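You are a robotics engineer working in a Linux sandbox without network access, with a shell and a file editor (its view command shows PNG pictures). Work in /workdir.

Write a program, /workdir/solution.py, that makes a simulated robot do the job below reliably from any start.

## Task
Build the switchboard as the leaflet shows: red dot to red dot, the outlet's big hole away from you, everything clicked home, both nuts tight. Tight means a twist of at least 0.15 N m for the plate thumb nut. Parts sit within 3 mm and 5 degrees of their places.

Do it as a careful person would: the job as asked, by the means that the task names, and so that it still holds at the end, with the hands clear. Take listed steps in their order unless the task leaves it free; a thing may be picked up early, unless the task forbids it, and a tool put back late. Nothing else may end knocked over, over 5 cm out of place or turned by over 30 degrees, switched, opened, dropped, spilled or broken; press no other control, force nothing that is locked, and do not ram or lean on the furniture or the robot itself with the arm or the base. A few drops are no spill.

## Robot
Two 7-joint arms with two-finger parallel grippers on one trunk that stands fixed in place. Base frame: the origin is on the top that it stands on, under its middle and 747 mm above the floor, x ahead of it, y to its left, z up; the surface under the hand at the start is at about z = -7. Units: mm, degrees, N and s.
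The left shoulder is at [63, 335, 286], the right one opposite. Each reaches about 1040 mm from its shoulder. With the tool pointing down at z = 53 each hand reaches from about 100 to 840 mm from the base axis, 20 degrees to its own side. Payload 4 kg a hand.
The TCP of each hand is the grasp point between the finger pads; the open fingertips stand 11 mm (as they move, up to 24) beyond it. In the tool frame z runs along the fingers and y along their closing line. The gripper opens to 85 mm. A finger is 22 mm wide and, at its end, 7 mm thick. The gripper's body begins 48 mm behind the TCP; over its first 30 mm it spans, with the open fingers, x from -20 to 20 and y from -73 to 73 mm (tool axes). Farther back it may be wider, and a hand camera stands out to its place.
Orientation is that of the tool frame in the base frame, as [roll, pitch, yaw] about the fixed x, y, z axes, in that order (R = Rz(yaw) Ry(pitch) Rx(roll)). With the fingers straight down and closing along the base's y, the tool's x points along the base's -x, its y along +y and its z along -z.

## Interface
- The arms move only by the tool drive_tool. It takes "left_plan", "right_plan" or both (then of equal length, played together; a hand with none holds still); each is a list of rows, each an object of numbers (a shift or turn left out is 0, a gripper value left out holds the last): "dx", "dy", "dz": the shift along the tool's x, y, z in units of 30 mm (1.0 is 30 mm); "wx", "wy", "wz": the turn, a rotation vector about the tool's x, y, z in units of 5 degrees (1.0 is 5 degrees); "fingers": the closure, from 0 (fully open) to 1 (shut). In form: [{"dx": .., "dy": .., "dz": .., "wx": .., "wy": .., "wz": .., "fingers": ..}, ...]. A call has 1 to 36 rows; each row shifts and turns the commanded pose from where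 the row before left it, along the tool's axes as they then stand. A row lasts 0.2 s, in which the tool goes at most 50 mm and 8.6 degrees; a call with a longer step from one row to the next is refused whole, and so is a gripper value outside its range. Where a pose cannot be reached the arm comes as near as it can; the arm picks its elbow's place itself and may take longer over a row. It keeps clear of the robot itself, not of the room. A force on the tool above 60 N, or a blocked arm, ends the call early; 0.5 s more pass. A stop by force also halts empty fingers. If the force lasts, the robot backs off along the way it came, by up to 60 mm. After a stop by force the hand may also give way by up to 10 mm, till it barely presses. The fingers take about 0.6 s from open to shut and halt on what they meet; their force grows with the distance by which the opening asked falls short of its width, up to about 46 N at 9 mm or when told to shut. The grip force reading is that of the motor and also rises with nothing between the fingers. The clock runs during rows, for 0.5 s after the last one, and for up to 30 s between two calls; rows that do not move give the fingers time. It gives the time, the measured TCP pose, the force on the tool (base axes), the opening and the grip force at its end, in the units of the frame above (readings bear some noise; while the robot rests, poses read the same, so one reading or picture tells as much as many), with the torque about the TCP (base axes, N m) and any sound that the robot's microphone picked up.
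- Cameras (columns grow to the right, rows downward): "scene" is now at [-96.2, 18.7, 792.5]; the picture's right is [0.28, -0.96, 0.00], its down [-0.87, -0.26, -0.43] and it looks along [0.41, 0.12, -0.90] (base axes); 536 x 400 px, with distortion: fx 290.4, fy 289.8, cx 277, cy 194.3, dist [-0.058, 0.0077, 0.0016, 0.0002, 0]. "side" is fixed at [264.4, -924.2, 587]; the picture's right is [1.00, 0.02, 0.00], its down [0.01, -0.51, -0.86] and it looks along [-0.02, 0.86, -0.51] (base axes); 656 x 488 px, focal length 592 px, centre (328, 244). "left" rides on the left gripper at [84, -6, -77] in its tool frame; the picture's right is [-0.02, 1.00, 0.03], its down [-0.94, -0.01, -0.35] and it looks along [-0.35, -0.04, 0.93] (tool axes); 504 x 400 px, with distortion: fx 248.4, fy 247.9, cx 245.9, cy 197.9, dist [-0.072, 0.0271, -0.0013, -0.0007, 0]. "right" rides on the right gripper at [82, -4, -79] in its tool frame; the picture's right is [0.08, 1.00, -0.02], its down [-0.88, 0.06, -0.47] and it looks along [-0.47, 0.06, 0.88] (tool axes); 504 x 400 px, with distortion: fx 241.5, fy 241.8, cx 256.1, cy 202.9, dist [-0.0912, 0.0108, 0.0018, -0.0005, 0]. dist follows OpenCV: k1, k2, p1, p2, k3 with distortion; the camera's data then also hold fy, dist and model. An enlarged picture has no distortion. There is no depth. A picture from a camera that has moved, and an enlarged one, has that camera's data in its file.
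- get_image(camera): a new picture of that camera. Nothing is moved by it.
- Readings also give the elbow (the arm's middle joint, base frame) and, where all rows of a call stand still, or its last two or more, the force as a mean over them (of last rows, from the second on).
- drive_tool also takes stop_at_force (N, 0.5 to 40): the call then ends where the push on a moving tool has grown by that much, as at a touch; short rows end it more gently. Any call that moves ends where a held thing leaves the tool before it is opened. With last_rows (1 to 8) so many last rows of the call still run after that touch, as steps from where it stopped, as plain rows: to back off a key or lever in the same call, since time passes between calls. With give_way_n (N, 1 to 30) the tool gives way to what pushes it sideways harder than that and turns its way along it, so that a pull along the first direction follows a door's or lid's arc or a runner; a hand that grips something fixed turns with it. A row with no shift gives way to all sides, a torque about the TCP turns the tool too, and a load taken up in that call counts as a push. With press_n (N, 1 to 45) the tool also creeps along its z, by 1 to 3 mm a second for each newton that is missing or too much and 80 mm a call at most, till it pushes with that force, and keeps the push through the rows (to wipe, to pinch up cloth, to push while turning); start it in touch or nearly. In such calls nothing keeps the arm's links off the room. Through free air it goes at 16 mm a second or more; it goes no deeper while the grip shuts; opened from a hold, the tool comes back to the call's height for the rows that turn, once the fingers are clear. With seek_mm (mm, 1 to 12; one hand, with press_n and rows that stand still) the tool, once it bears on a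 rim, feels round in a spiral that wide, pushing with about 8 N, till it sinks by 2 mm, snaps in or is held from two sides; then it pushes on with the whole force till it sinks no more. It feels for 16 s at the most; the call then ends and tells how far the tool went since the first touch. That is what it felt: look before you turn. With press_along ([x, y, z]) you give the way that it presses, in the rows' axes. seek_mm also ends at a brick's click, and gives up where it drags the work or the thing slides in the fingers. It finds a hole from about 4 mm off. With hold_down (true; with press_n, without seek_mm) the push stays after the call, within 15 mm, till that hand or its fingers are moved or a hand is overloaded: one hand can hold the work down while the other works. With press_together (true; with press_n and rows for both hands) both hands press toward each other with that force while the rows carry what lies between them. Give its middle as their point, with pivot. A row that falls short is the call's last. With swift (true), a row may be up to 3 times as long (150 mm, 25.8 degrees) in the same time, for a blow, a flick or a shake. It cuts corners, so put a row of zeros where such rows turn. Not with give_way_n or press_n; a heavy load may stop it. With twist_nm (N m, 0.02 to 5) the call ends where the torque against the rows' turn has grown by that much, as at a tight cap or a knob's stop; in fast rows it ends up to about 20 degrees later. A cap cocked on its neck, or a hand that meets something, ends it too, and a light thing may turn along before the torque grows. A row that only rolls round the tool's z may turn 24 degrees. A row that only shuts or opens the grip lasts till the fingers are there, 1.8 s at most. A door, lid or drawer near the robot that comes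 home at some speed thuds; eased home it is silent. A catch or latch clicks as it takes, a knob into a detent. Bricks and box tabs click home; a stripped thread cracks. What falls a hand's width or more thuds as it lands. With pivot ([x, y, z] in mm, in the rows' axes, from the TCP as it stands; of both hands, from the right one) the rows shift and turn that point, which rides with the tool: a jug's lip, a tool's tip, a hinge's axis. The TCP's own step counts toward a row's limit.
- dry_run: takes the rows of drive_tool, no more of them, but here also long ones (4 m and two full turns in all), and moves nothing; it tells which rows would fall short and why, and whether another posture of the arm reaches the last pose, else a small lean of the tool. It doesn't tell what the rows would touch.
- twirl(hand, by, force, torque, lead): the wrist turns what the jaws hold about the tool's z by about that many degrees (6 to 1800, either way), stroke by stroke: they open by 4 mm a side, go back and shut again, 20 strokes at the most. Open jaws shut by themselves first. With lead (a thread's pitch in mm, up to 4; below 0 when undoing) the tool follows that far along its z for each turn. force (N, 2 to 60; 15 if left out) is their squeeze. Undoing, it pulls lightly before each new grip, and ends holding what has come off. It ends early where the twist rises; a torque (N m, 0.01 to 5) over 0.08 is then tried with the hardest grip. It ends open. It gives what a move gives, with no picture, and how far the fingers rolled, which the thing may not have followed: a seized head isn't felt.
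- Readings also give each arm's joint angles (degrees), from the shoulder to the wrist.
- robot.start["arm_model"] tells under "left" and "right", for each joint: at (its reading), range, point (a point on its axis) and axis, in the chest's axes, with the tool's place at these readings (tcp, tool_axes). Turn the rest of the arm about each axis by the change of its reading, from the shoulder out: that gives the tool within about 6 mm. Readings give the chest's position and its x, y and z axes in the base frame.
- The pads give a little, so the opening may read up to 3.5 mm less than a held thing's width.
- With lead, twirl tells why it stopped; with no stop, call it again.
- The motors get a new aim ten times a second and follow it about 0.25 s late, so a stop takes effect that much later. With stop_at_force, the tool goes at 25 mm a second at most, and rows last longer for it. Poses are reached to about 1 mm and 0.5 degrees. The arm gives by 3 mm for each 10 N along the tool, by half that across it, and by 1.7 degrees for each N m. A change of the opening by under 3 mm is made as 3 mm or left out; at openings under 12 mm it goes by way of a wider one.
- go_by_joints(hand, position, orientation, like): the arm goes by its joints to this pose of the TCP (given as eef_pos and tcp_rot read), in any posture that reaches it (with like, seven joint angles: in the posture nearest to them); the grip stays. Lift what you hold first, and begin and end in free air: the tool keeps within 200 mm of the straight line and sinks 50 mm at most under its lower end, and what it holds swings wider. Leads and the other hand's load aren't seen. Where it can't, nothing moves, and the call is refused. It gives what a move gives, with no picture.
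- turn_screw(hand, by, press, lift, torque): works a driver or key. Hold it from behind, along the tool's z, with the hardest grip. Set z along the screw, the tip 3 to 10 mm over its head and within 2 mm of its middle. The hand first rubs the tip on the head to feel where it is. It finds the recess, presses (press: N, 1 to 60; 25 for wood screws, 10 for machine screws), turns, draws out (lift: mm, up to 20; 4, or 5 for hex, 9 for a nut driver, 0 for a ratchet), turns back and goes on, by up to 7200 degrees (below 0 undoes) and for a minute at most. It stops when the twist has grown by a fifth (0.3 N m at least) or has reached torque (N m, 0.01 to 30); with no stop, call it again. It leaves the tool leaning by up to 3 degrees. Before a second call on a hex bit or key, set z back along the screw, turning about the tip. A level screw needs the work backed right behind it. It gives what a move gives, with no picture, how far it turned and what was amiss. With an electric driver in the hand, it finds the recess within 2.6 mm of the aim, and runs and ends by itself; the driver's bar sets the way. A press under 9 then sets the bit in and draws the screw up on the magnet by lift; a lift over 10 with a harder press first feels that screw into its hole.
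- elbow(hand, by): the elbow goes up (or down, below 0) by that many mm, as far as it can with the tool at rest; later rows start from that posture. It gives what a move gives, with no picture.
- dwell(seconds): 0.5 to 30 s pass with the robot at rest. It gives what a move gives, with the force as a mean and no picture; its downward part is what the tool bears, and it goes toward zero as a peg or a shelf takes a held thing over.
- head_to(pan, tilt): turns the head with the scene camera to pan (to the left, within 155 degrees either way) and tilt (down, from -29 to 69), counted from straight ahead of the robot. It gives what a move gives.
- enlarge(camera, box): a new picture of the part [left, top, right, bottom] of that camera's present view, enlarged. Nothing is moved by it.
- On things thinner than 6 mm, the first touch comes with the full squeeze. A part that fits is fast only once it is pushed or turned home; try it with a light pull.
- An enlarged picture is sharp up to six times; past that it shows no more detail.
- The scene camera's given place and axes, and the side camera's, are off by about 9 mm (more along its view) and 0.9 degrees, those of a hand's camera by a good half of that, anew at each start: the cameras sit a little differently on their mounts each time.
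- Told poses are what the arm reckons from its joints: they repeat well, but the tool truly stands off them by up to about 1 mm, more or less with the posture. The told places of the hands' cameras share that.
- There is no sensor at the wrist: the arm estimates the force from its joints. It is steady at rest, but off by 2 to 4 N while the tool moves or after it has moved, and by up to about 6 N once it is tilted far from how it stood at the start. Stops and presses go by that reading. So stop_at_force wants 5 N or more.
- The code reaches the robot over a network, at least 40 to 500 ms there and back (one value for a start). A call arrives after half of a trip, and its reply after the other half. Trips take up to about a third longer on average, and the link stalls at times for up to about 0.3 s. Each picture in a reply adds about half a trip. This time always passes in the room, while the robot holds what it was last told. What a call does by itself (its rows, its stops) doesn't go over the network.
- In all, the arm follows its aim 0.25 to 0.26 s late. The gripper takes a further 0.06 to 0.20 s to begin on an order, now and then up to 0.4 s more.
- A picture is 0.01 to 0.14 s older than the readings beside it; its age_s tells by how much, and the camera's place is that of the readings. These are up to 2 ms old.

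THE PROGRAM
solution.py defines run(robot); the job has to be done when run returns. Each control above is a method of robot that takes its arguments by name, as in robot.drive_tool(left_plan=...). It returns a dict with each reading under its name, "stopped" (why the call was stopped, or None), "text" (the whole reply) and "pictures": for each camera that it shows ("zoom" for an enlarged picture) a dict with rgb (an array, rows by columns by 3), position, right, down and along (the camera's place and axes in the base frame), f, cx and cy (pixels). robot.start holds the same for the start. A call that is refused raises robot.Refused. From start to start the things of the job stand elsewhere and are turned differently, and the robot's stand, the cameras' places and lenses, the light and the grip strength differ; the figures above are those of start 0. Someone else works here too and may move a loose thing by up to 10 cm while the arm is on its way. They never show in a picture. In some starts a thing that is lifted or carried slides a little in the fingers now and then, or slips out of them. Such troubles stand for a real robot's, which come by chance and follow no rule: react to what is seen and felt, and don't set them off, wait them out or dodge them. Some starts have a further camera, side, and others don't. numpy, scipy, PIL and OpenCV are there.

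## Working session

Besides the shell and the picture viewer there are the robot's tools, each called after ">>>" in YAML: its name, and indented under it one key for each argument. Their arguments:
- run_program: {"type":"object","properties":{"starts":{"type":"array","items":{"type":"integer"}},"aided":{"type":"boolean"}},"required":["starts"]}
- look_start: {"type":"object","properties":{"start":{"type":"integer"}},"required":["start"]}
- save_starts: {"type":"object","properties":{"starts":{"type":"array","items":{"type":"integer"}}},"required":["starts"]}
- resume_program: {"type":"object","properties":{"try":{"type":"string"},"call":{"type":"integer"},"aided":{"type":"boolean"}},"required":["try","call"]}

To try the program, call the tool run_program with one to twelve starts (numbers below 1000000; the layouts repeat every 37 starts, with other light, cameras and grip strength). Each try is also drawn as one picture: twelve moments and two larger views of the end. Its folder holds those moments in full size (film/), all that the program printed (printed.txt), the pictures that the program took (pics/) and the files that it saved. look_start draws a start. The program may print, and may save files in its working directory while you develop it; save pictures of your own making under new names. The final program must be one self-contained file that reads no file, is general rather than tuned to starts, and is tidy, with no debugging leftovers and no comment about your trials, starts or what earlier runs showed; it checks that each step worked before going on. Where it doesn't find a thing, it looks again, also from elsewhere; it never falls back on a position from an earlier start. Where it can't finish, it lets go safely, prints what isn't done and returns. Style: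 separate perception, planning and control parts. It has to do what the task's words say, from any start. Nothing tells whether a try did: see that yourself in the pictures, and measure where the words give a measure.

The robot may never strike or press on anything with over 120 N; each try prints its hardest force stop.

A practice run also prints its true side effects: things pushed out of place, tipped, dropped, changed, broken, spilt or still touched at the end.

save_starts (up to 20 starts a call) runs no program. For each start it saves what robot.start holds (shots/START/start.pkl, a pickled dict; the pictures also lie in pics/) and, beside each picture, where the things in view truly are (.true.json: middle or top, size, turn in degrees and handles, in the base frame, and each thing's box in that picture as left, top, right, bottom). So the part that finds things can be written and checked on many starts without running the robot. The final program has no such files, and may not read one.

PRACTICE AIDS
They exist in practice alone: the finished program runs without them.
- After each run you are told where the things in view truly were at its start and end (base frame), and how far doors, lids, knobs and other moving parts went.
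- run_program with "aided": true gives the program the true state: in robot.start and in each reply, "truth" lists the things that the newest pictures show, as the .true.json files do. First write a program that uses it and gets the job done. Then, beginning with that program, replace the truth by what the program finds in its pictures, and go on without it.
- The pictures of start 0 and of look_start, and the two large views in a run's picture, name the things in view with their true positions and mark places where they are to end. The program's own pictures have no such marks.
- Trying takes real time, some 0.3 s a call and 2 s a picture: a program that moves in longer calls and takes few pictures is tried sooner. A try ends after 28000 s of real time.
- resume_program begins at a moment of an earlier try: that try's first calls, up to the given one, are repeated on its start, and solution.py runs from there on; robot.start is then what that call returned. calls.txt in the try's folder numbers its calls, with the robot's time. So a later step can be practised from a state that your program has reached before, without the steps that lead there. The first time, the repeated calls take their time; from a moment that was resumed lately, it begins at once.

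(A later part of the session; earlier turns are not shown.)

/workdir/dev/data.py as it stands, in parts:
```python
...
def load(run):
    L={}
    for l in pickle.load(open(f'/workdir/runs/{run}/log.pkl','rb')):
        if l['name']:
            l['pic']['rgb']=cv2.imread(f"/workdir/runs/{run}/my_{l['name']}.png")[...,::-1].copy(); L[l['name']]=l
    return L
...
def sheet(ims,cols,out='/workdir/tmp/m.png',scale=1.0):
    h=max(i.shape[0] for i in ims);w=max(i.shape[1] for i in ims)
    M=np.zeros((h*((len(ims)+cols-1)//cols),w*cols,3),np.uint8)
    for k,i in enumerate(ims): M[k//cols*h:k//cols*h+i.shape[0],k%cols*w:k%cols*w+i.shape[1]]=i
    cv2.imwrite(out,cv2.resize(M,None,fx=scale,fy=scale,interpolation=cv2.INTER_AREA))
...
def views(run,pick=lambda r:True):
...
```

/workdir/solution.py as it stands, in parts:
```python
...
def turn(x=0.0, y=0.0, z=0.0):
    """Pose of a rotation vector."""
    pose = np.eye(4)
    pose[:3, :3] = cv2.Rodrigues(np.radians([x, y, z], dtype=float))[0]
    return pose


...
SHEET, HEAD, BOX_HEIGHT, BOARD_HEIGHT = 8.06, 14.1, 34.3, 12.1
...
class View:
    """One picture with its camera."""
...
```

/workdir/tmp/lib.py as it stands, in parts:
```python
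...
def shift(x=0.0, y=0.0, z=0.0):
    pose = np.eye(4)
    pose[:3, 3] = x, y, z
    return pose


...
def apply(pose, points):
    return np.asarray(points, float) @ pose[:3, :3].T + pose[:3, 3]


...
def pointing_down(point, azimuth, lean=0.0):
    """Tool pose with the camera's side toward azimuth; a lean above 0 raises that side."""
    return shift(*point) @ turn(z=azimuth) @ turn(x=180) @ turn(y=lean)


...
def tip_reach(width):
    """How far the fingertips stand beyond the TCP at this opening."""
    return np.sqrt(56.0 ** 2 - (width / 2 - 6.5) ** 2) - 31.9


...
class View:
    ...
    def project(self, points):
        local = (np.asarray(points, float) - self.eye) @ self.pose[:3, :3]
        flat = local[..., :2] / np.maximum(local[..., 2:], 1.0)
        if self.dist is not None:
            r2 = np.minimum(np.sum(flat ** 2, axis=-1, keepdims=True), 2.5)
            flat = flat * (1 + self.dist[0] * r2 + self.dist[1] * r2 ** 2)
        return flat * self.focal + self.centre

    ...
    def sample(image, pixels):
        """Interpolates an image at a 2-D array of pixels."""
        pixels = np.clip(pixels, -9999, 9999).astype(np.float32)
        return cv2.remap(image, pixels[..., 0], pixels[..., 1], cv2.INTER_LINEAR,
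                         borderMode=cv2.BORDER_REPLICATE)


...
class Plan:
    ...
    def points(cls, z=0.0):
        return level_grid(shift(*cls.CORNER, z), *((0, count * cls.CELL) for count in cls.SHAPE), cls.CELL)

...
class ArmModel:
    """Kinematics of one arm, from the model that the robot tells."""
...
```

View /workdir/start0/pics/000_scene.png

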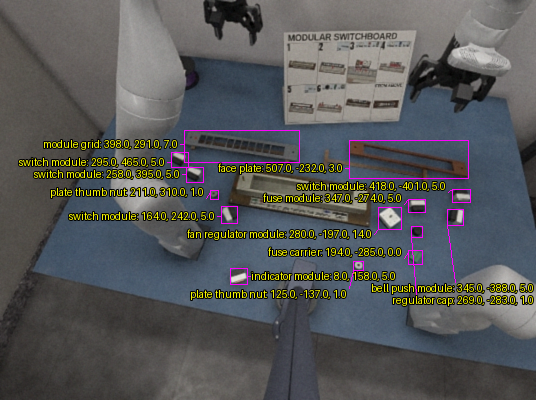

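View /workdir/start0/pics/000_side.png

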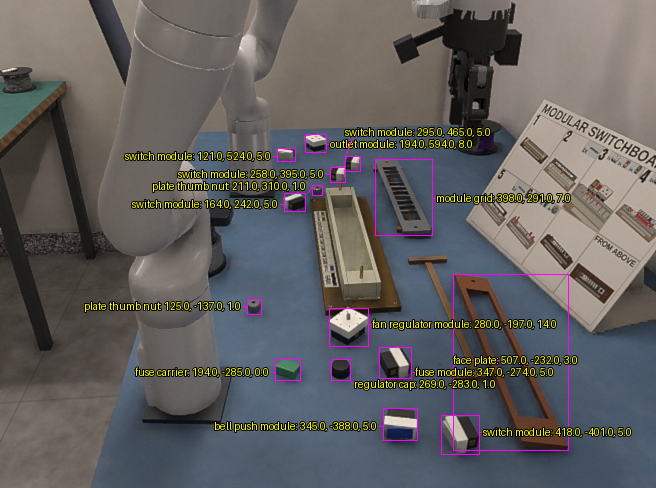

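```bash
cd /workdir && ls runs/016_start0 runs/015_start0 && cat dev/mont.py dev/t9.py dev/t10.py && python3 dev/mont.py tmp/m.png 3 0.8 runs/016_start0/v*.png && cat runs/016_start0/out.txt; cat shots/0/pics/*scene.true.json | head -c 2500
```

```text
runs/015_start0:
calls.txt
film
film.png
out.txt
pics
printed.txt
solution.py
start.pkl
v0010.png
v0012.png
v0014.png
v0016.png
v0018.png
v0020.png
v0022.png
v0024.png
v0026.png
v0028.png
v0032.png
v0034.png
v0036.png
v0038.png
v0040.png
v0042.png
v0044.png
v0046.png
v0048.png
v0050.png
views.pkl

runs/016_start0:
calls.txt
film
film.png
out.txt
pics
printed.txt
solution.py
v0034.png
v0036.png
v0038.png
v0040.png
v0043.png
v0044.png
views.pkl
import sys
from PIL import Image, ImageDraw
def mont(files, out, cols=2, scale=1.0, label=False):
    ims=[Image.open(f).convert('RGB') for f in files]
    if scale!=1: ims=[i.resize((int(i.width*scale),int(i.height*scale)),Image.LANCZOS) for i in ims]
    w=max(i.width for i in ims);h=max(i.height for i in ims)
    rows=(len(ims)+cols-1)//cols
    M=Image.new('RGB',(w*cols,h*rows))
    d=ImageDraw.Draw(M)
    for k,i in enumerate(ims):
        M.paste(i,((k%cols)*w,(k//cols)*h))
        if label: d.text(((k%cols)*w+3,(k//cols)*h+3),'/'.join(files[k].split('/')[-3:])[-34:],fill=(255,255,0))
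    M.save(out)
if __name__=='__main__':
    mont(sys.argv[4:],sys.argv[1],int(sys.argv[2]),float(sys.argv[3]),True)
from data import *
ims=[]
for s in (0,1,4,5,7,12,14,16):
    V=with_palette(views(f'015_start{s}'));t=time.time()
    P=Plan(V,-5);(tb,wd),un=P.shares(12);t1=time.time();b=P.bare();print(t1-t,time.time()-t1)
    st=(1-tb-wd).clip(0,1)*~un
    ims.append(np.dstack([b*150+st*100,st*255+wd*100,wd*255+st*255]).clip(0,255).astype(np.uint8)[::-1,::-1])
sheet(ims,3,scale=0.58)
from data import *
C=pickle.load(open('tmp/cal.pkl','rb'));L=load('006_start0');L2=load('011_start0');ims=[]
def V(pre,L=L,s=0): return [View(l['pic'],C[s,l['cam']]) for n,l in L.items() if n.startswith(pre)]
def car(hw,hl,hh,bw,bl,bh): return [block(hw,hl,(0,hh),'green',1.2),block(bw,bl,(-bh,0),'green',0.6)]
v=V('p_car')+V('car',L2)[1:]
P,d,O,sh=measure(v,car,dict(hw=15,hl=31,hh=8,bw=12,bl=28,bh=14),shift(192.8,-285.8,0.1)@turn(z=66)@turn(y=-82)@shift(z=2),view_sigma=0.1)
print(P[:3,3],P[:3,2],d,len(v));sheet([draw(o,P) for o in O],4,scale=0.7)
[5 c3] elbow test
[9 c4] [-19.6   8.6  33.8  99.9  -4.8  73.   54.6] [ 299.6 -599.9  298.8]
[10 c5] [-19.6   8.6  33.7 100.   -4.8  72.9  54.6] [ 299.8 -599.7  298.9] None
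[11 c6] [-19.7   8.7  33.8  99.7  -4.9  73.1  54.7] [ 300.2 -600.3  300. ]
[15 c7] J7 test [25.1 30.7 -3.9 85.6  2.4 63.8 60.4]
[15 c8] 150 True every row is in reach
[18 c9] [ 15.1  32.2 -19.8  84.9  11.5  64.9 113.3]
[18 c10] 180 True every row is in reach
[20 c11] [ 10.5  33.5 -27.7  84.9  16.3  65.5 139. ]
[20 c12] 195 True every row is in reach
[21 c13] [  9.1  34.  -30.   84.8  17.7  65.8 152.9]
[21 c14] 205 True every row is in reach
[23 c15] [  7.5  34.6 -32.7  84.8  19.4  66.1 161.6]
[23 c16] 215 True every row is in reach
[24 c17] [  5.3  35.7 -37.1  84.7  22.4  67.  169. ]
[24 c18] 230 True every row is in reach
[26 c19] [ -2.2  40.9 -52.8  84.3  33.4  71.2 175.6]
[26 c20] 250 True every row is in reach
[27 c21] [ -9.7  61.6 -89.5  84.   61.8  92.4 175.4]
[35 c24] [60, -90, 60] True every row is in reach
[35 c25] [60, -60, 60] True every row is in reach
[35 c26] [110, 0, 30] True every row is in reach
[35 c27] [80, 0, 30] True every row is in reach
[35 c28] [120, 200, 30] True every row is in reach
[35 c29] [100, 240, 30] False right hand would fall short: row 22 (row 22: the arm would meet the robot's body; short by 28.0 mm and 0.0 degrees; no clear posture reaches the last pose from here)
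[55 c34] [[-0.0017453283658982466, 0.9999984769132878, 1.2246449339040863e-16, 499.9], [0.9999984769132878, 0.0017453283658982466, 2.1374107967582106e-19, -99.8], [0.0, 1.2246467991473535e-16, -1.0, 60.8], [0.0, 0.0, 0.0, 1.0]] 85.3
[57 c36] [[-0.0017453283658982466, 0.9999984769132878, 1.2246449339040863e-16, 499.9], [0.9999984769132878, 0.0017453283658982466, 2.1374107967582106e-19, -99.8], [0.0, 1.2246467991473535e-16, -1.0, 60.7], [0.0, 0.0, 0.0, 1.0]] 56.3
[58 c38] [[-0.0017453283658982466, 0.9999984769132878, 1.2246449339040863e-16, 499.9], [0.9999984769132878, 0.0017453283658982466, 2.1374107967582106e-19, -99.8], [0.0, 1.2246467991473535e-16, -1.0, 60.7], [0.0, 0.0, 0.0, 1.0]] 32.5
[60 c40] [[-0.0017453283658982466, 0.9999984769132878, 1.2246449339040863e-16, 499.9], [0.9999984769132878, 0.0017453283658982466, 2.1374107967582106e-19, -99.8], [0.0, 1.2246467991473535e-16, -1.0, 60.6], [0.0, 0.0, 0.0, 1.0]] 0.0
[65 c43] [[1.0, -0.0, 0.0, 500.0], [0.0, -0.9999984769132877, 0.0017453283658983227, -99.9], [-0.0, -0.0017453283658983227, -0.9999984769132877, 60.9], [0.0, 0.0, 0.0, 1.0]] 31.9
{"time_s": 0.0, "things": [{"name": "module grid", "centre": [398.0, 291.0, 7.0], "size": [369.0, 57.0, 8.0], "yaw": -84.0, "tilt": 0, "foot_top_z": [3.0, 11.0], "box": [184, 130, 299, 162]}, {"name": "face plate", "centre": [507.0, -232.0, 3.0], "size": [369.0, 61.0, 8.0], "yaw": -86.0, "tilt": 11, "foot_top_z": [-7.0, 13.0], "box": [349, 140, 468, 178]}, {"name": "fuse module", "centre": [347.0, -274.0, 5.0], "size": [23.0, 40.0, 35.0], "yaw": -163.0, "tilt": 90, "foot_top_z": [-7.0, 16.0], "box": [408, 199, 425, 212]}, {"name": "indicator module", "centre": [8.0, 158.0, 5.0], "size": [23.0, 40.0, 33.0], "yaw": 34.0, "tilt": 90, "foot_top_z": [-7.0, 16.0], "box": [230, 268, 247, 284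]}, {"name": "outlet module", "centre": [194.0, 594.0, 8.0], "size": [47.0, 40.0, 30.0], "yaw": 123.0, "tilt": 0, "foot_top_z": [-7.0, 23.0]}, {"name": "switch module", "centre": [258.0, 395.0, 5.0], "size": [23.0, 40.0, 35.0], "yaw": 170.0, "tilt": 90, "foot_top_z": [-7.0, 16.0], "box": [186, 167, 203, 182]}, {"name": "switch module", "centre": [295.0, 465.0, 5.0], "size": [23.0, 40.0, 35.0], "yaw": 169.0, "tilt": 90, "foot_top_z": [-7.0, 16.0], "box": [171, 152, 188, 167]}, {"name": "switch module", "centre": [164.0, 242.0, 5.0], "size": [23.0, 40.0, 35.0], "yaw": -48.0, "tilt": 90, "foot_top_z": [-7.0, 16.0], "box": [221, 206, 237, 223]}, {"name": "switch module", "centre": [121.0, 524.0, 5.0], "size": [23.0, 40.0, 35.0], "yaw": 70.0, "tilt": 90, "foot_top_z": [-7.0, 16.0]}, {"name": "switch module", "centre": [418.0, -401.0, 5.0], "size": [23.0, 40.0, 35.0], "yaw": 13.0, "tilt": 90, "foot_top_z": [-7.0, 16.0], "box": [452, 189, 470, 202]}, {"name": "bell push module", "centre": [345.0, -388.0, 5.0], "size": [23.0, 40.0, 35.0], "yaw": 84.0, "tilt": 90, "foot_top_z": [-7.0, 16.0], "box": [447, 209, 463, 225]}, {"name": "fan regulator module", "centre": [280.0, -197.0, 14.0], "size": [47.0, 40.0, 41.0], "yaw": 50.0, "tilt": 0, "foot_top_z": [-7.0, 34.0], "box": [378, 207, 401, 229]}, {"name": "fuse carrier", "centre": [194.0, -285.0, 0.0], "size": [15.0, 31.0, 22.0], "yaw": 66.0, "tilt": 82, "foot_top_z": [-9.0, 10.0], "box": [408, 250, 422, 264]}, {"name": "regulator cap", "centre": [269.0, -283.0, 1.0], "size": [27.0, 27.0, 16.0], "yaw": 23.0, "tilt": 0, "foot_top_z": [-7.0, 9.0], "box": [411, 226, 422, 237]}, {"name": "plate thumb nut", "centre": [211.0, 310.0, 1.0], "size": [22.0, 22.0, 16.0], "yaw": 32.0, "tilt": 0, "foot_top_z": [-7.0, 9.0], "box": [210, 190, 218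, 199]}
```

```bash
cd /workdir && python3 dev/mont.py tmp/m.png 3 0.85 runs/016_start0/v*.png && python3 -c "
from PIL import Image;print(Image.open('tmp/m.png').size)"; tail -60 runs/015_start0/solution.py
```

```text
(1284, 672)
        self.aim = self.pose
        return "snap" in str(reply.get("heard"))

    def set_fingers(self, width):
        self.drive([{"fingers": float(np.clip(1 - width / 85, 0, 1))}, {"dx": 0.0}])

    def take_posture(self, pose, joints):
        """Goes to a pose by the joints."""
        angles = Rotation.from_matrix(pose[:3, :3]).as_euler("xyz", degrees=True)
        self.link.call("go_by_joints", hand=self.name, position=pose[:3, 3].tolist(),
                       orientation=angles.tolist(), like=joints.tolist())
        self.arrive(pose)


# ---- development only: log and record views
import sys as _sys, pickle as _pickle, time as _time, builtins as _b
_out=open('out.txt','w',buffering=1); np.set_printoptions(suppress=True,precision=1,linewidth=200)
_LINK=[None];_VIEWS=open('views.pkl','wb');_N=[0]
def log(*a):
    t=_LINK[0].reading['time'] if _LINK[0] else 0
    _b.print(f'[{t:.0f} c{_N[0]}]',*a,file=_out)
_call=Link.call
def _c(self,control,**k):
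    _LINK[0]=self;_N[0]+=1
    r=_call(self,control,**k);self.last=r
    return r
Link.call=_c
_photo=Arm.photograph
def _p(self,*a,**k):
    v=_photo(self,*a,**k);v.id=_N[0];r=self.link.last
    cv2.imwrite(f'v{v.id:04d}.png',v.rgb[...,::-1],[cv2.IMWRITE_PNG_COMPRESSION,1])
    f=_sys._getframe(1);tag=[]
    while f and len(tag)<4: tag.append(f.f_code.co_name);f=f.f_back
    _pickle.dump(dict(id=v.id,arm=self.name,tag=tag,pic={k:x for k,x in r['pictures']['zoom'].items() if k!='rgb'},tool=self.pose,width=self.width,correction=self.correction,args=a,truth=r.get('truth'),time=self.link.reading['time']),_VIEWS);_VIEWS.flush()
    return v
Arm.photograph=_p
def sweep(arm,bearing,z=330):
    b=arm.side*bearing
    return pointing_down([*(arm.model.shoulder[:2]+380*np.array([np.cos(np.radians(b)),np.sin(np.radians(b))])),z],b+90*arm.side)
def run(robot):
    link=Link(robot);arms=[Arm(link,h) for h in HANDS]
    _pickle.dump({k:v for k,v in robot.start.items() if k!='pictures'},open('start.pkl','wb'))
    for a in arms:
        a.move(shift(z=400-a.aim[2,3])@a.aim)
        T=sweep(a,20,400);q=a.model.postures(T)[0]
        log(a.joints,q)
        try: a.take_posture(T,q)
        except Trouble as e:
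            log(e)
            q0=a.joints
            for s in (1/3,2/3,1):
                qm=q0+(q-q0)*s;Tm=a.model.forward(qm)[0][0];log('via',Tm[:3,3]);a.take_posture(Tm,qm)
        a.move(*[sweep(a,b) for b in (30,50,70,90,110,130)]);log(a.joints)
    for a in arms:
        for b in np.linspace(130,-60,10):
            a.move(sweep(a,b));a.photograph()
        log(a.joints)
        P=[sweep(a,b) for b in range(-50,91,10)]
        log(a.can_follow(P),link.last['text'][:300],list(link.last))
        a.move(*P);log(a.joints)
```

View /workdir/tmp/m.png

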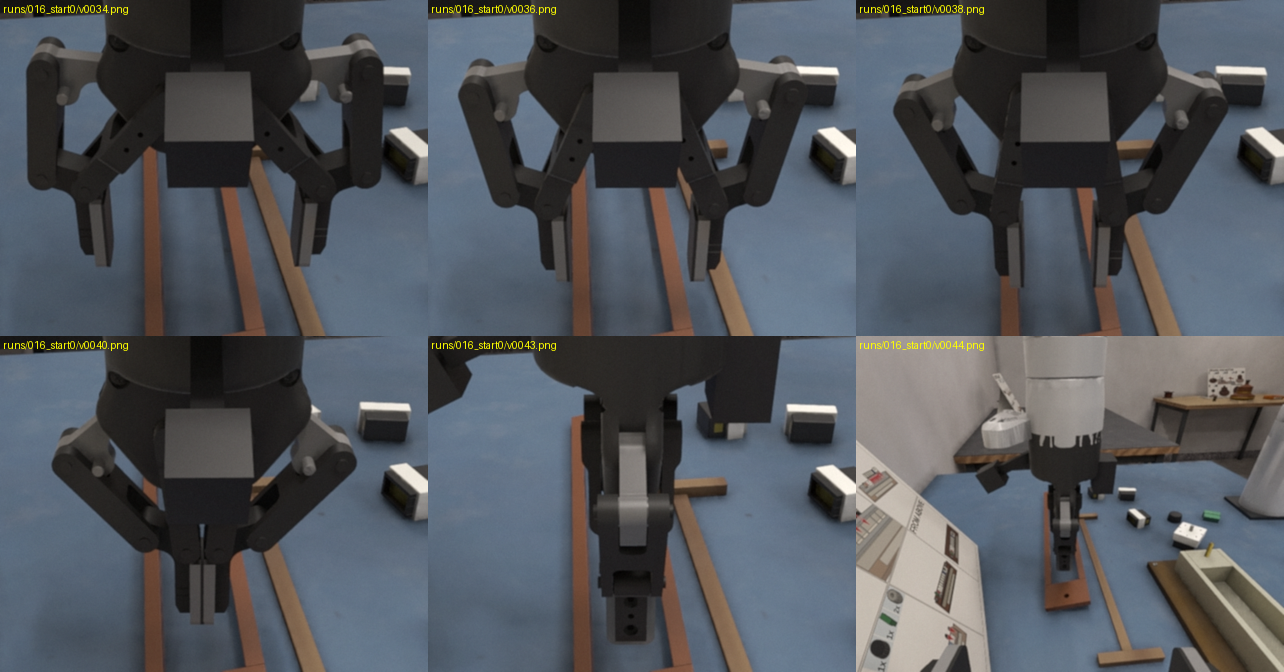

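```bash
cd /workdir && export OMP_NUM_THREADS=1 OPENBLAS_NUM_THREADS=1 && cat src/[a-z]_*.py > tmp/lib.py && cat > dev/t11.py <<'E'
from data import *
C=pickle.load(open('tmp/cal.pkl','rb'))[0,'left']
V=views('016_start0');ims=[]
T=pointing_down([499.9,-99.8,60.7],90.1)
for v,w in ((V[1],56.3),(V[2],32.5),(V[3],0)):
    v.pose=v.told@C
    s=5
    y,z=np.meshgrid(np.arange(-5,75,1/s),np.arange(-100,30,1/s))
    P=apply(T,np.stack([np.full_like(y,9),y,z],-1))
    im=(v.sample(v.rgb,v.project(P))[...,::-1].astype(float)*1.8).clip(0,255).astype(np.uint8)
    for k in range(0,75,10): cv2.line(im,((k+5)*s,0),((k+5)*s,999),(0,255,255),1);cv2.putText(im,str(k),((k+5)*s,12),0,0.4,(0,255,0))
    for k in range(-100,30,10): cv2.line(im,(0,(k+100)*s),(999,(k+100)*s),(0,255,255),1);cv2.putText(im,str(k),(0,(k+100)*s),0,0.4,(0,255,0))
    ims.append(im);print(w,tip_reach(w))
sheet(ims,3)
E
python3 dev/t11.py
```

```text
56.3 19.745691979099284
32.5 23.24469602781395
0 23.72148865321747
```

View /workdir/tmp/m.png

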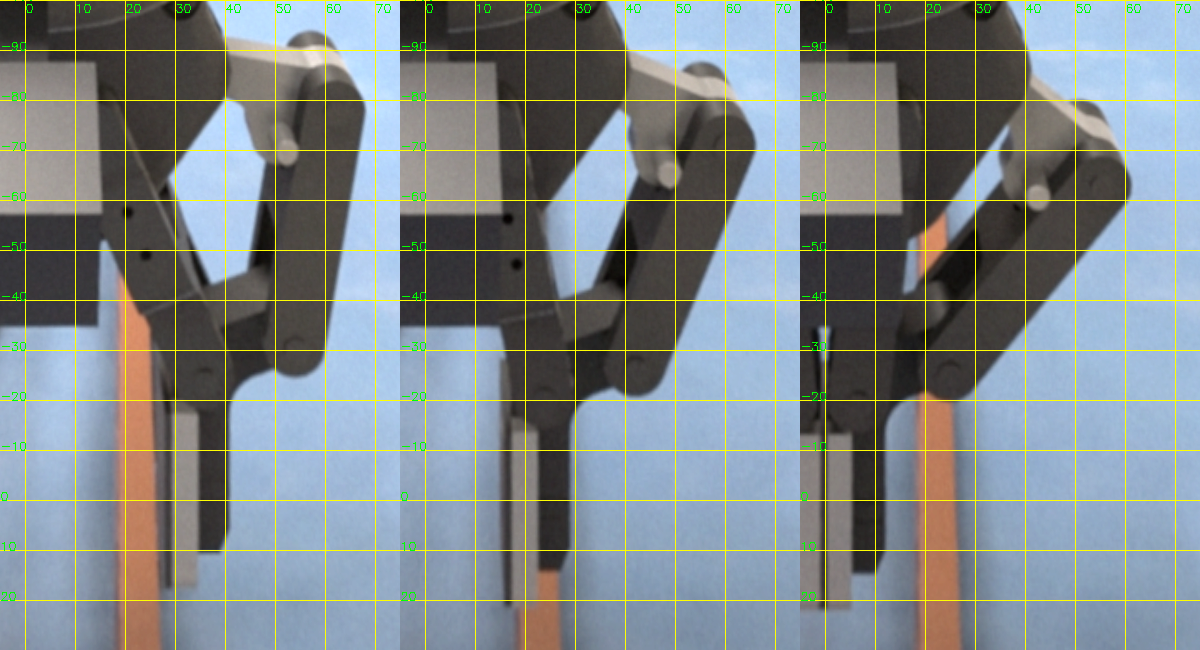

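```bash
cd /workdir && export OMP_NUM_THREADS=1 OPENBLAS_NUM_THREADS=1
python3 dev/t9.py | tail -2; python3 - <<'E'
import pickle,sys
sys.path.insert(0,'tmp')
from lib import *
s=pickle.load(open('runs/015_start0/start.pkl','rb'))
m=ArmModel(s['arm_model']['left'],shift(*s['chest position']))
print(m.low,m.high,m.shoulder,m.upper,m.fore,m.hand,m.signs);print(m.points.round(1))
E
```

```text
1.7961640357971191 1.5046019554138184
1.8433647155761719 1.3794913291931152
[-175. -126. -175.    2. -175. -117. -175.] [175. 126. 175. 145. 175. 117. 175.] [ 60.  330.1 285.9] 420.82329770381 314.37138466597503 309.50014200550527 [-1.  1.  1.  1.  1.  1.  1.]
[[  60.   330.1  157.6]
 [  60.   335.5  285.9]
 [  60.   341.8  496.3]
 [  60.   335.4  706.7]
 [  60.   329.1  915.2]
 [  60.   328.9 1021.1]
 [  60.   328.8 1188.6]]
```

View /workdir/tmp/m.png

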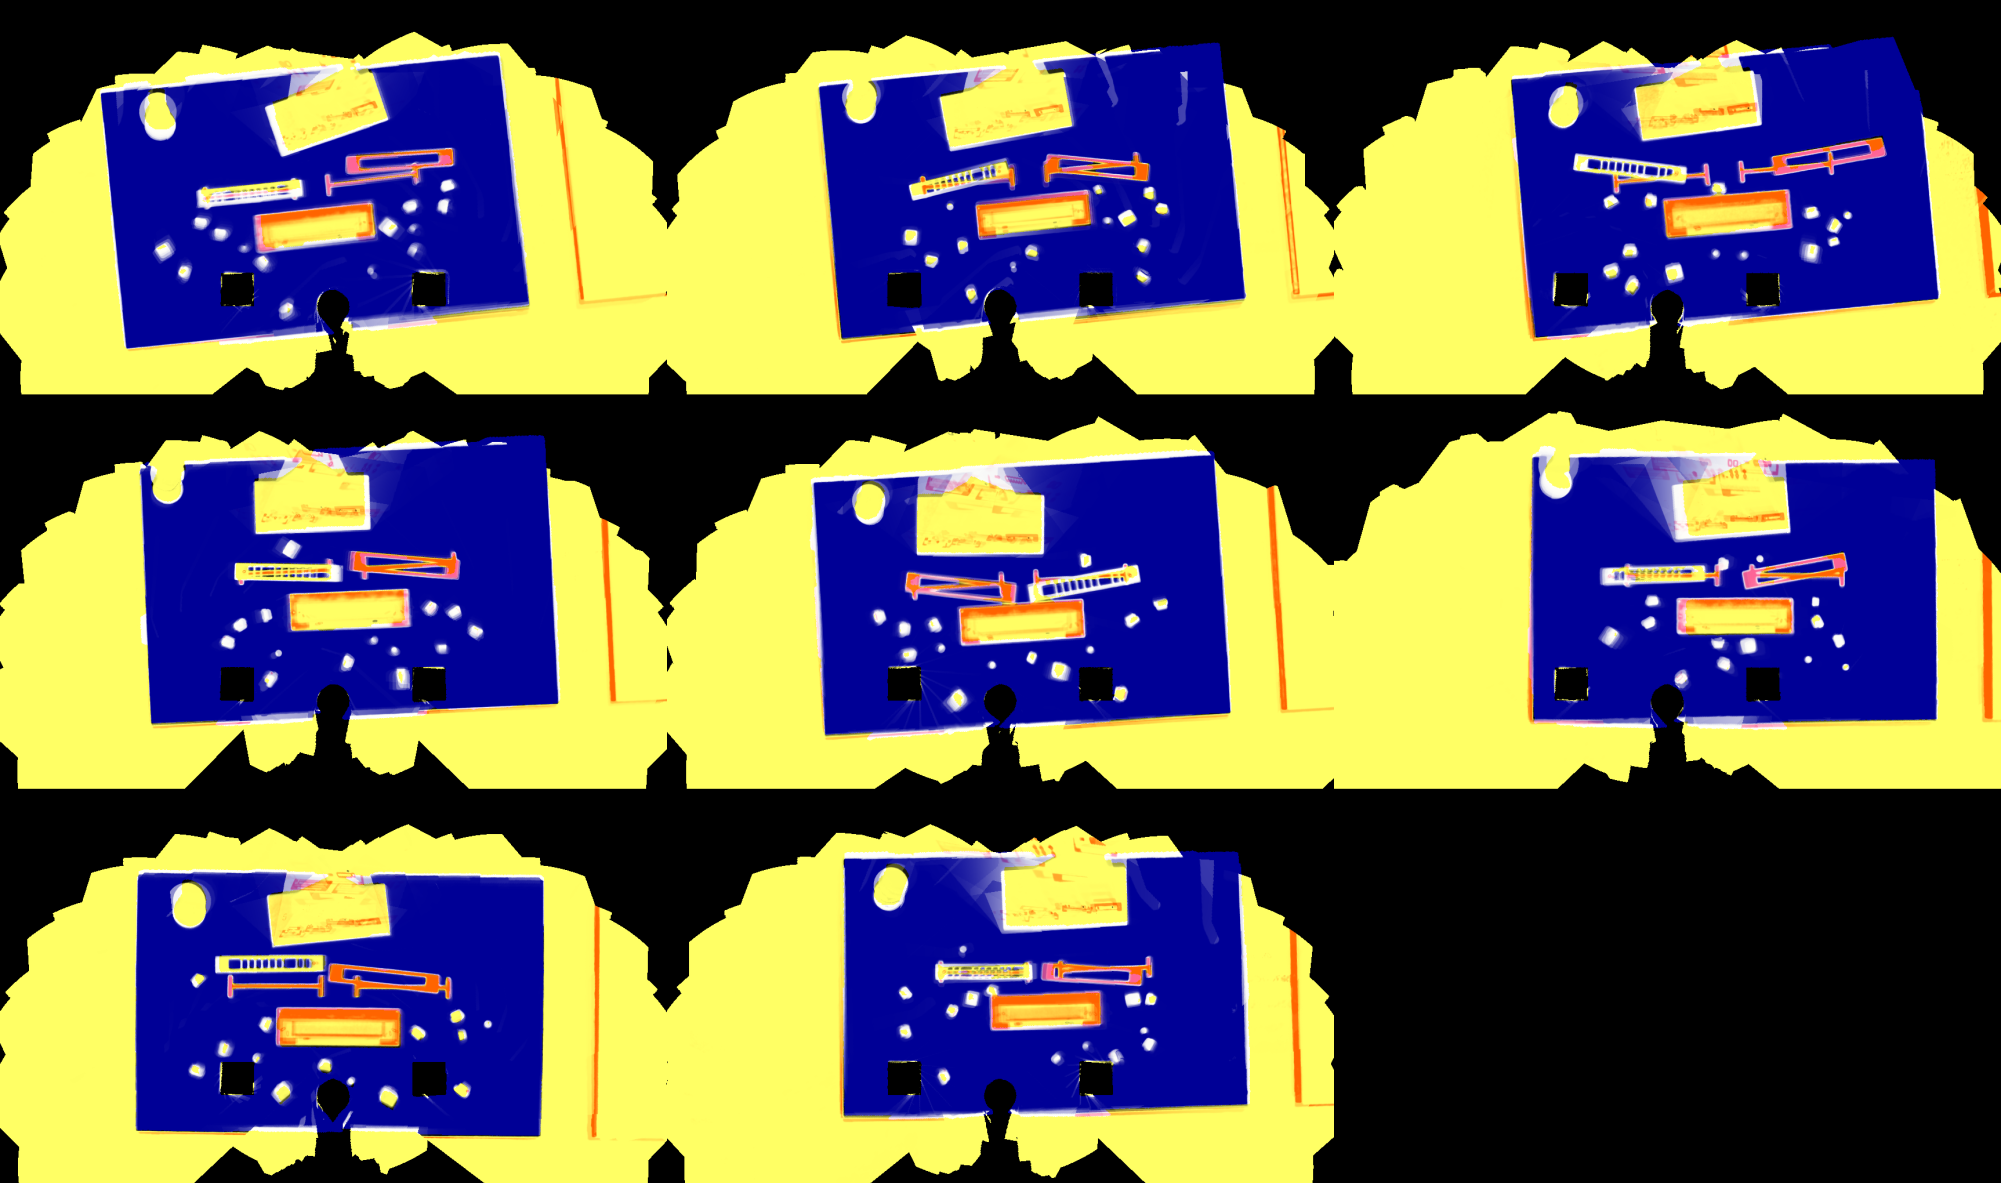

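```bash
cd /workdir && ls runs/005_start0 | grep my_ | tr '\n' ' '; echo; ls runs/006_start0 | grep my_ | tr '\n' ' '
```

```text
my_cal_left_01.png my_cal_left_03.png my_cal_left_05.png my_cal_left_08.png my_cal_left_09.png my_cal_left_10.png my_cal_left_11.png my_cal_left_12.png my_cal_left_13.png my_cal_left_14.png my_cal_right_00.png my_cal_right_01.png my_cal_right_02.png my_cal_right_03.png my_cal_right_05.png my_cal_right_06.png my_cal_right_07.png my_cal_right_08.png my_cal_right_09.png my_cal_right_10.png my_cal_right_11.png my_cal_right_12.png my_cal_right_13.png my_cal_right_14.png my_end_left_-1_0.png my_end_left_-1_1.png my_end_left_-1_2.png my_end_left_-1_3.png my_end_left_1_0.png my_end_left_1_1.png my_end_left_1_2.png my_end_left_1_3.png my_end_right_-1_0.png my_end_right_-1_1.png my_end_right_-1_2.png my_end_right_-1_3.png my_end_right_1_0.png my_end_right_1_1.png my_end_right_1_2.png my_end_right_1_3.png my_scene.png 
my_l_left_-100_-150.png my_l_left_-100_-75.png my_l_left_-100_0.png my_l_left_-100_150.png my_l_left_-100_75.png my_l_left_0_-150.png my_l_left_0_-75.png my_l_left_0_0.png my_l_left_0_150.png my_l_left_0_75.png my_l_left_100_-150.png my_l_left_100_-75.png my_l_left_100_0.png my_l_left_100_150.png my_l_left_100_75.png my_l_left_170_-150.png my_l_left_170_-75.png my_l_left_170_0.png my_l_left_170_150.png my_l_left_170_75.png my_l_right_-100_-150.png my_l_right_-100_0.png my_l_right_-100_150.png my_l_right_0_-150.png my_l_right_0_0.png my_l_right_0_150.png my_l_right_100_-150.png my_l_right_100_0.png my_l_right_100_150.png my_l_right_170_-150.png my_l_right_170_0.png my_l_right_170_150.png my_p_bell_right_-100_-25.png my_p_bell_right_0_-25.png my_p_bell_right_100_-25.png my_p_cap_left_0_-25.png my_p_cap_left_100_-25.png my_p_cap_left_170_-25.png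 my_p_cap_right_0_-25.png my_p_cap_right_100_-25.png my_p_car_left_0_-25.png my_p_car_left_100_-25.png my_p_car_right_0_-25.png my_p_car_right_100_-25.png my_p_fan_right_0_-25.png my_p_fan_right_100_-25.png my_p_fuse_right_-100_-25.png my_p_fuse_right_0_-25.png my_p_fuse_right_100_-25.png my_p_nut_right_-100_-25.png my_p_nut_right_0_-25.png my_p_out_left_0_-25.png my_p_out_left_100_-25.png my_p_out_left_170_-25.png my_p_sw_right_-100_-25.png my_p_sw_right_0_-25.png my_p_sw_right_100_-25.png 
```

```bash
cd /workdir && python3 dev/mont.py tmp/m.png 4 0.7 runs/005_start0/my_end_left_-1_0.png runs/005_start0/my_end_left_1_0.png runs/005_start5/my_end_right_-1_1.png runs/005_start6/my_cal_left_10.png runs/006_start0/my_p_{bell_right_0,cap_right_0,car_right_0,fan_right_0,fuse_right_0,nut_right_0,out_left_0,sw_right_0}_-25.png
```

```text
(no output)
```

View /workdir/tmp/m.png

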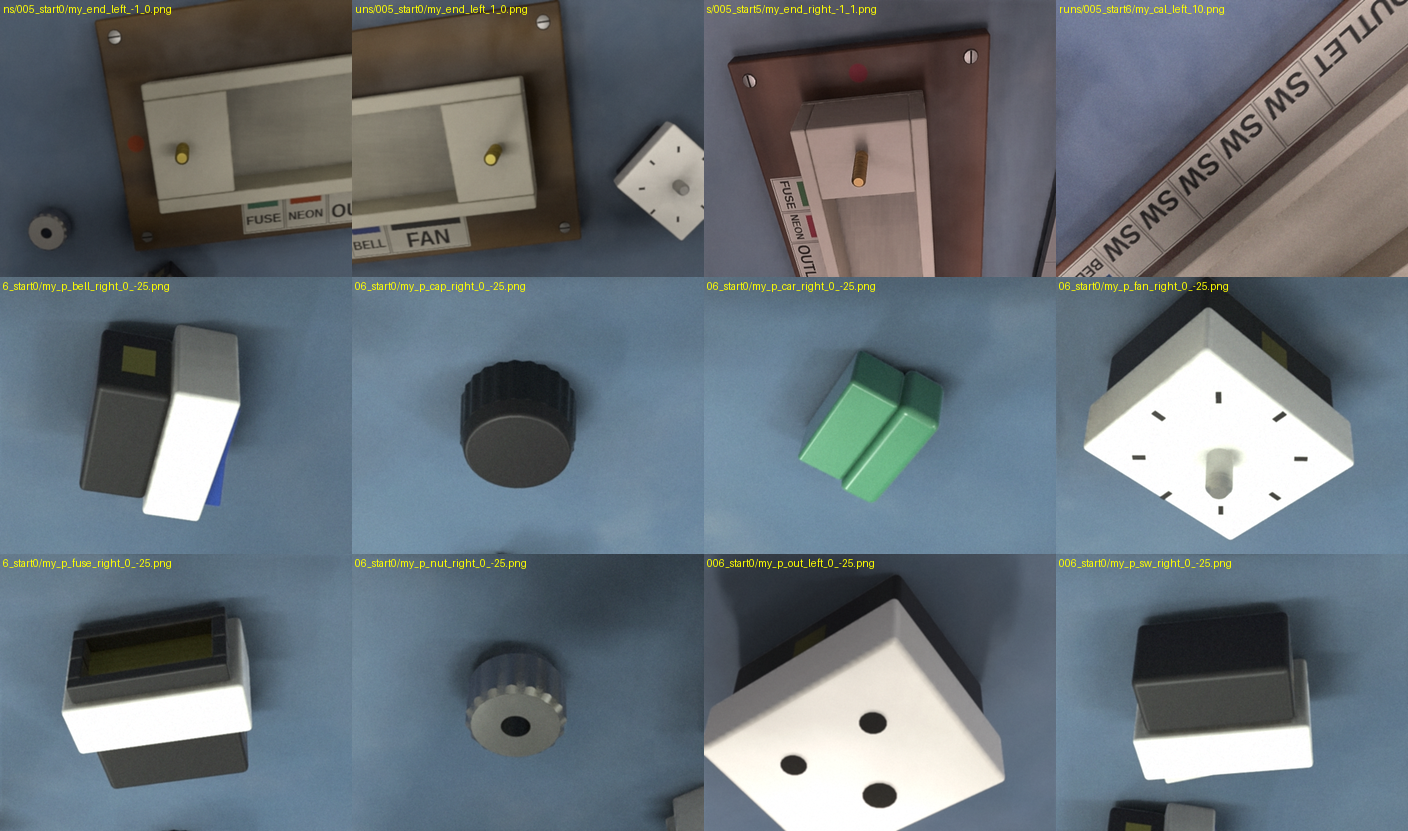

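```bash
cd /workdir && export OMP_NUM_THREADS=1 OPENBLAS_NUM_THREADS=1 && cat > dev/t12.py <<'E'
from data import *
C=pickle.load(open('tmp/cal.pkl','rb'));L=load('005_start0');ims=[]
B=shift(282.55,61.8,39.1)@turn(z=-83.66)@shift(z=-BOX_HEIGHT)
for n in ('end_left_-1_1','end_left_-1_3','end_right_-1_2'):
    l=L[n];v=View(l['pic'],C[0,l['cam']]);s=4
    x,y=np.meshgrid(np.arange(-220,-110,1/s),np.arange(70,-70,-1/s))
    im=(v.sample(v.rgb,v.project(apply(B,np.stack([x,y,0*x],-1))))[...,::-1]*1.4).clip(0,255).astype(np.uint8)
    for k in range(-220,-110,10): cv2.line(im,((k+220)*s,0),((k+220)*s,999),(0,255,255),1);cv2.putText(im,str(-k),((k+220)*s,12),0,0.4,(0,255,0))
    for k in range(-70,70,10): cv2.line(im,(0,(70-k)*s),(999,(70-k)*s),(0,255,255),1);cv2.putText(im,str(k),(0,(70-k)*s),0,0.4,(0,255,0))
    ims.append(im)
sheet(ims,3)
E
python3 dev/t12.py; sed -n '/^def run/,$p' runs/005_start0/solution.py | head -40
```

```text
def run(robot):
    b=Bot(robot); S=robot.start
    A={h:ArmModel(S['arm_model'][h],shift(*S['chest position'])) for h in HANDS}
    def go(h,T):
        q=A[h].postures(T)
        if not len(q): print('no posture'); return False
        q0=np.array(b.last[h+'_joint angles'])
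        q=q[np.argmin(A[h].strain(q)+0.05*np.abs(q-q0).sum(1))]
        t=time.time();t0=b.last['time']
        try: b.upd(robot.go_by_joints(hand=h,position=T[:3,3].tolist(),orientation=Rot.from_matrix(T[:3,:3]).as_euler('xyz',degrees=True).tolist(),like=q.tolist()))
        except robot.Refused as e: print('REFUSED',e,q0,q.round(1)); return False
        p,R=b.pose(h)
        print(h,'dt %.1f real %.1f'%(b.last['time']-t0,time.time()-t),'dq',np.abs(q-q0).max().round(),'err',(p-T[:3,3]).round(1),'qerr',np.abs(q-b.last[h+'_joint angles']).max().round(1),b.last['stopped'])
        return True
    for h,sg in (('left',1),('right',-1)): go(h,pointing_down([350,sg*560,300],-90*sg))
    b.upd(robot.head_to(pan=0,tilt=69))
    v=View(b.box('scene',None,'scene')['pictures']['scene'])
    sc,B,k=find_board(v); print(sc,B,k)
    lab=apply(B,[0,-45,5])
    rng=np.random.default_rng(0)
    for h,sg in (('left',1),('right',-1)):
        Rc,pc=b.cam[h]['Rc'],b.cam[h]['pc']
        def look(P,az,lean,side,d,off,mm,name):
            T=pointing_down([0,0,0],az,lean)@turn(x=side)
            ray=unit(Rc@[off[0],off[1],1.])
            T[:3,3]=P-T[:3,:3]@(pc+d*ray)
            print(name,T[:3,3].round(),end=' ')
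            if T[2,3]<110 or T[0,3]<170 or T[0,3]>470: print('skip');return
            if go(h,T):
                b.zoom(h,P,mm,name); return True
        i=0
        for az,lean,side,off,d in [(0,0,0,(0,-.3),240),(0,0,0,(.5,-.3),260),(0,0,0,(-.5,-.3),260),(0,0,0,(0,.1),300),(0,25,0,(0,-.3),280),(0,-25,0,(0,-.3),240),(0,0,25,(0,-.3),260),(0,0,-25,(0,-.3),260),(90,0,0,(0,-.3),240),(90,25,0,(0,-.3),280),(135*sg,0,0,(0,-.3),240),(-90,0,0,(0,-.3),240),(-90,-20,0,(0,-.3),240),(180,0,0,(0,-.3),240),(180,0,0,(0,-.3),350)]:
            look(lab,az,lean,side,d,off,150,f'cal_{h}_{i:02d}');i+=1
        for e in (-1,1):
            P=apply(B,[e*170*k,0,30])
            for j,(az,lean) in enumerate([(0,0),(90,-15),(-90,-15),(180,-15)]):
                look(P,az,lean,0,230,(0,-.2),170,f'end_{h}_{e}_{j}')
        go(h,pointing_down([350,sg*560,300],-90*sg))
    b.save()
```

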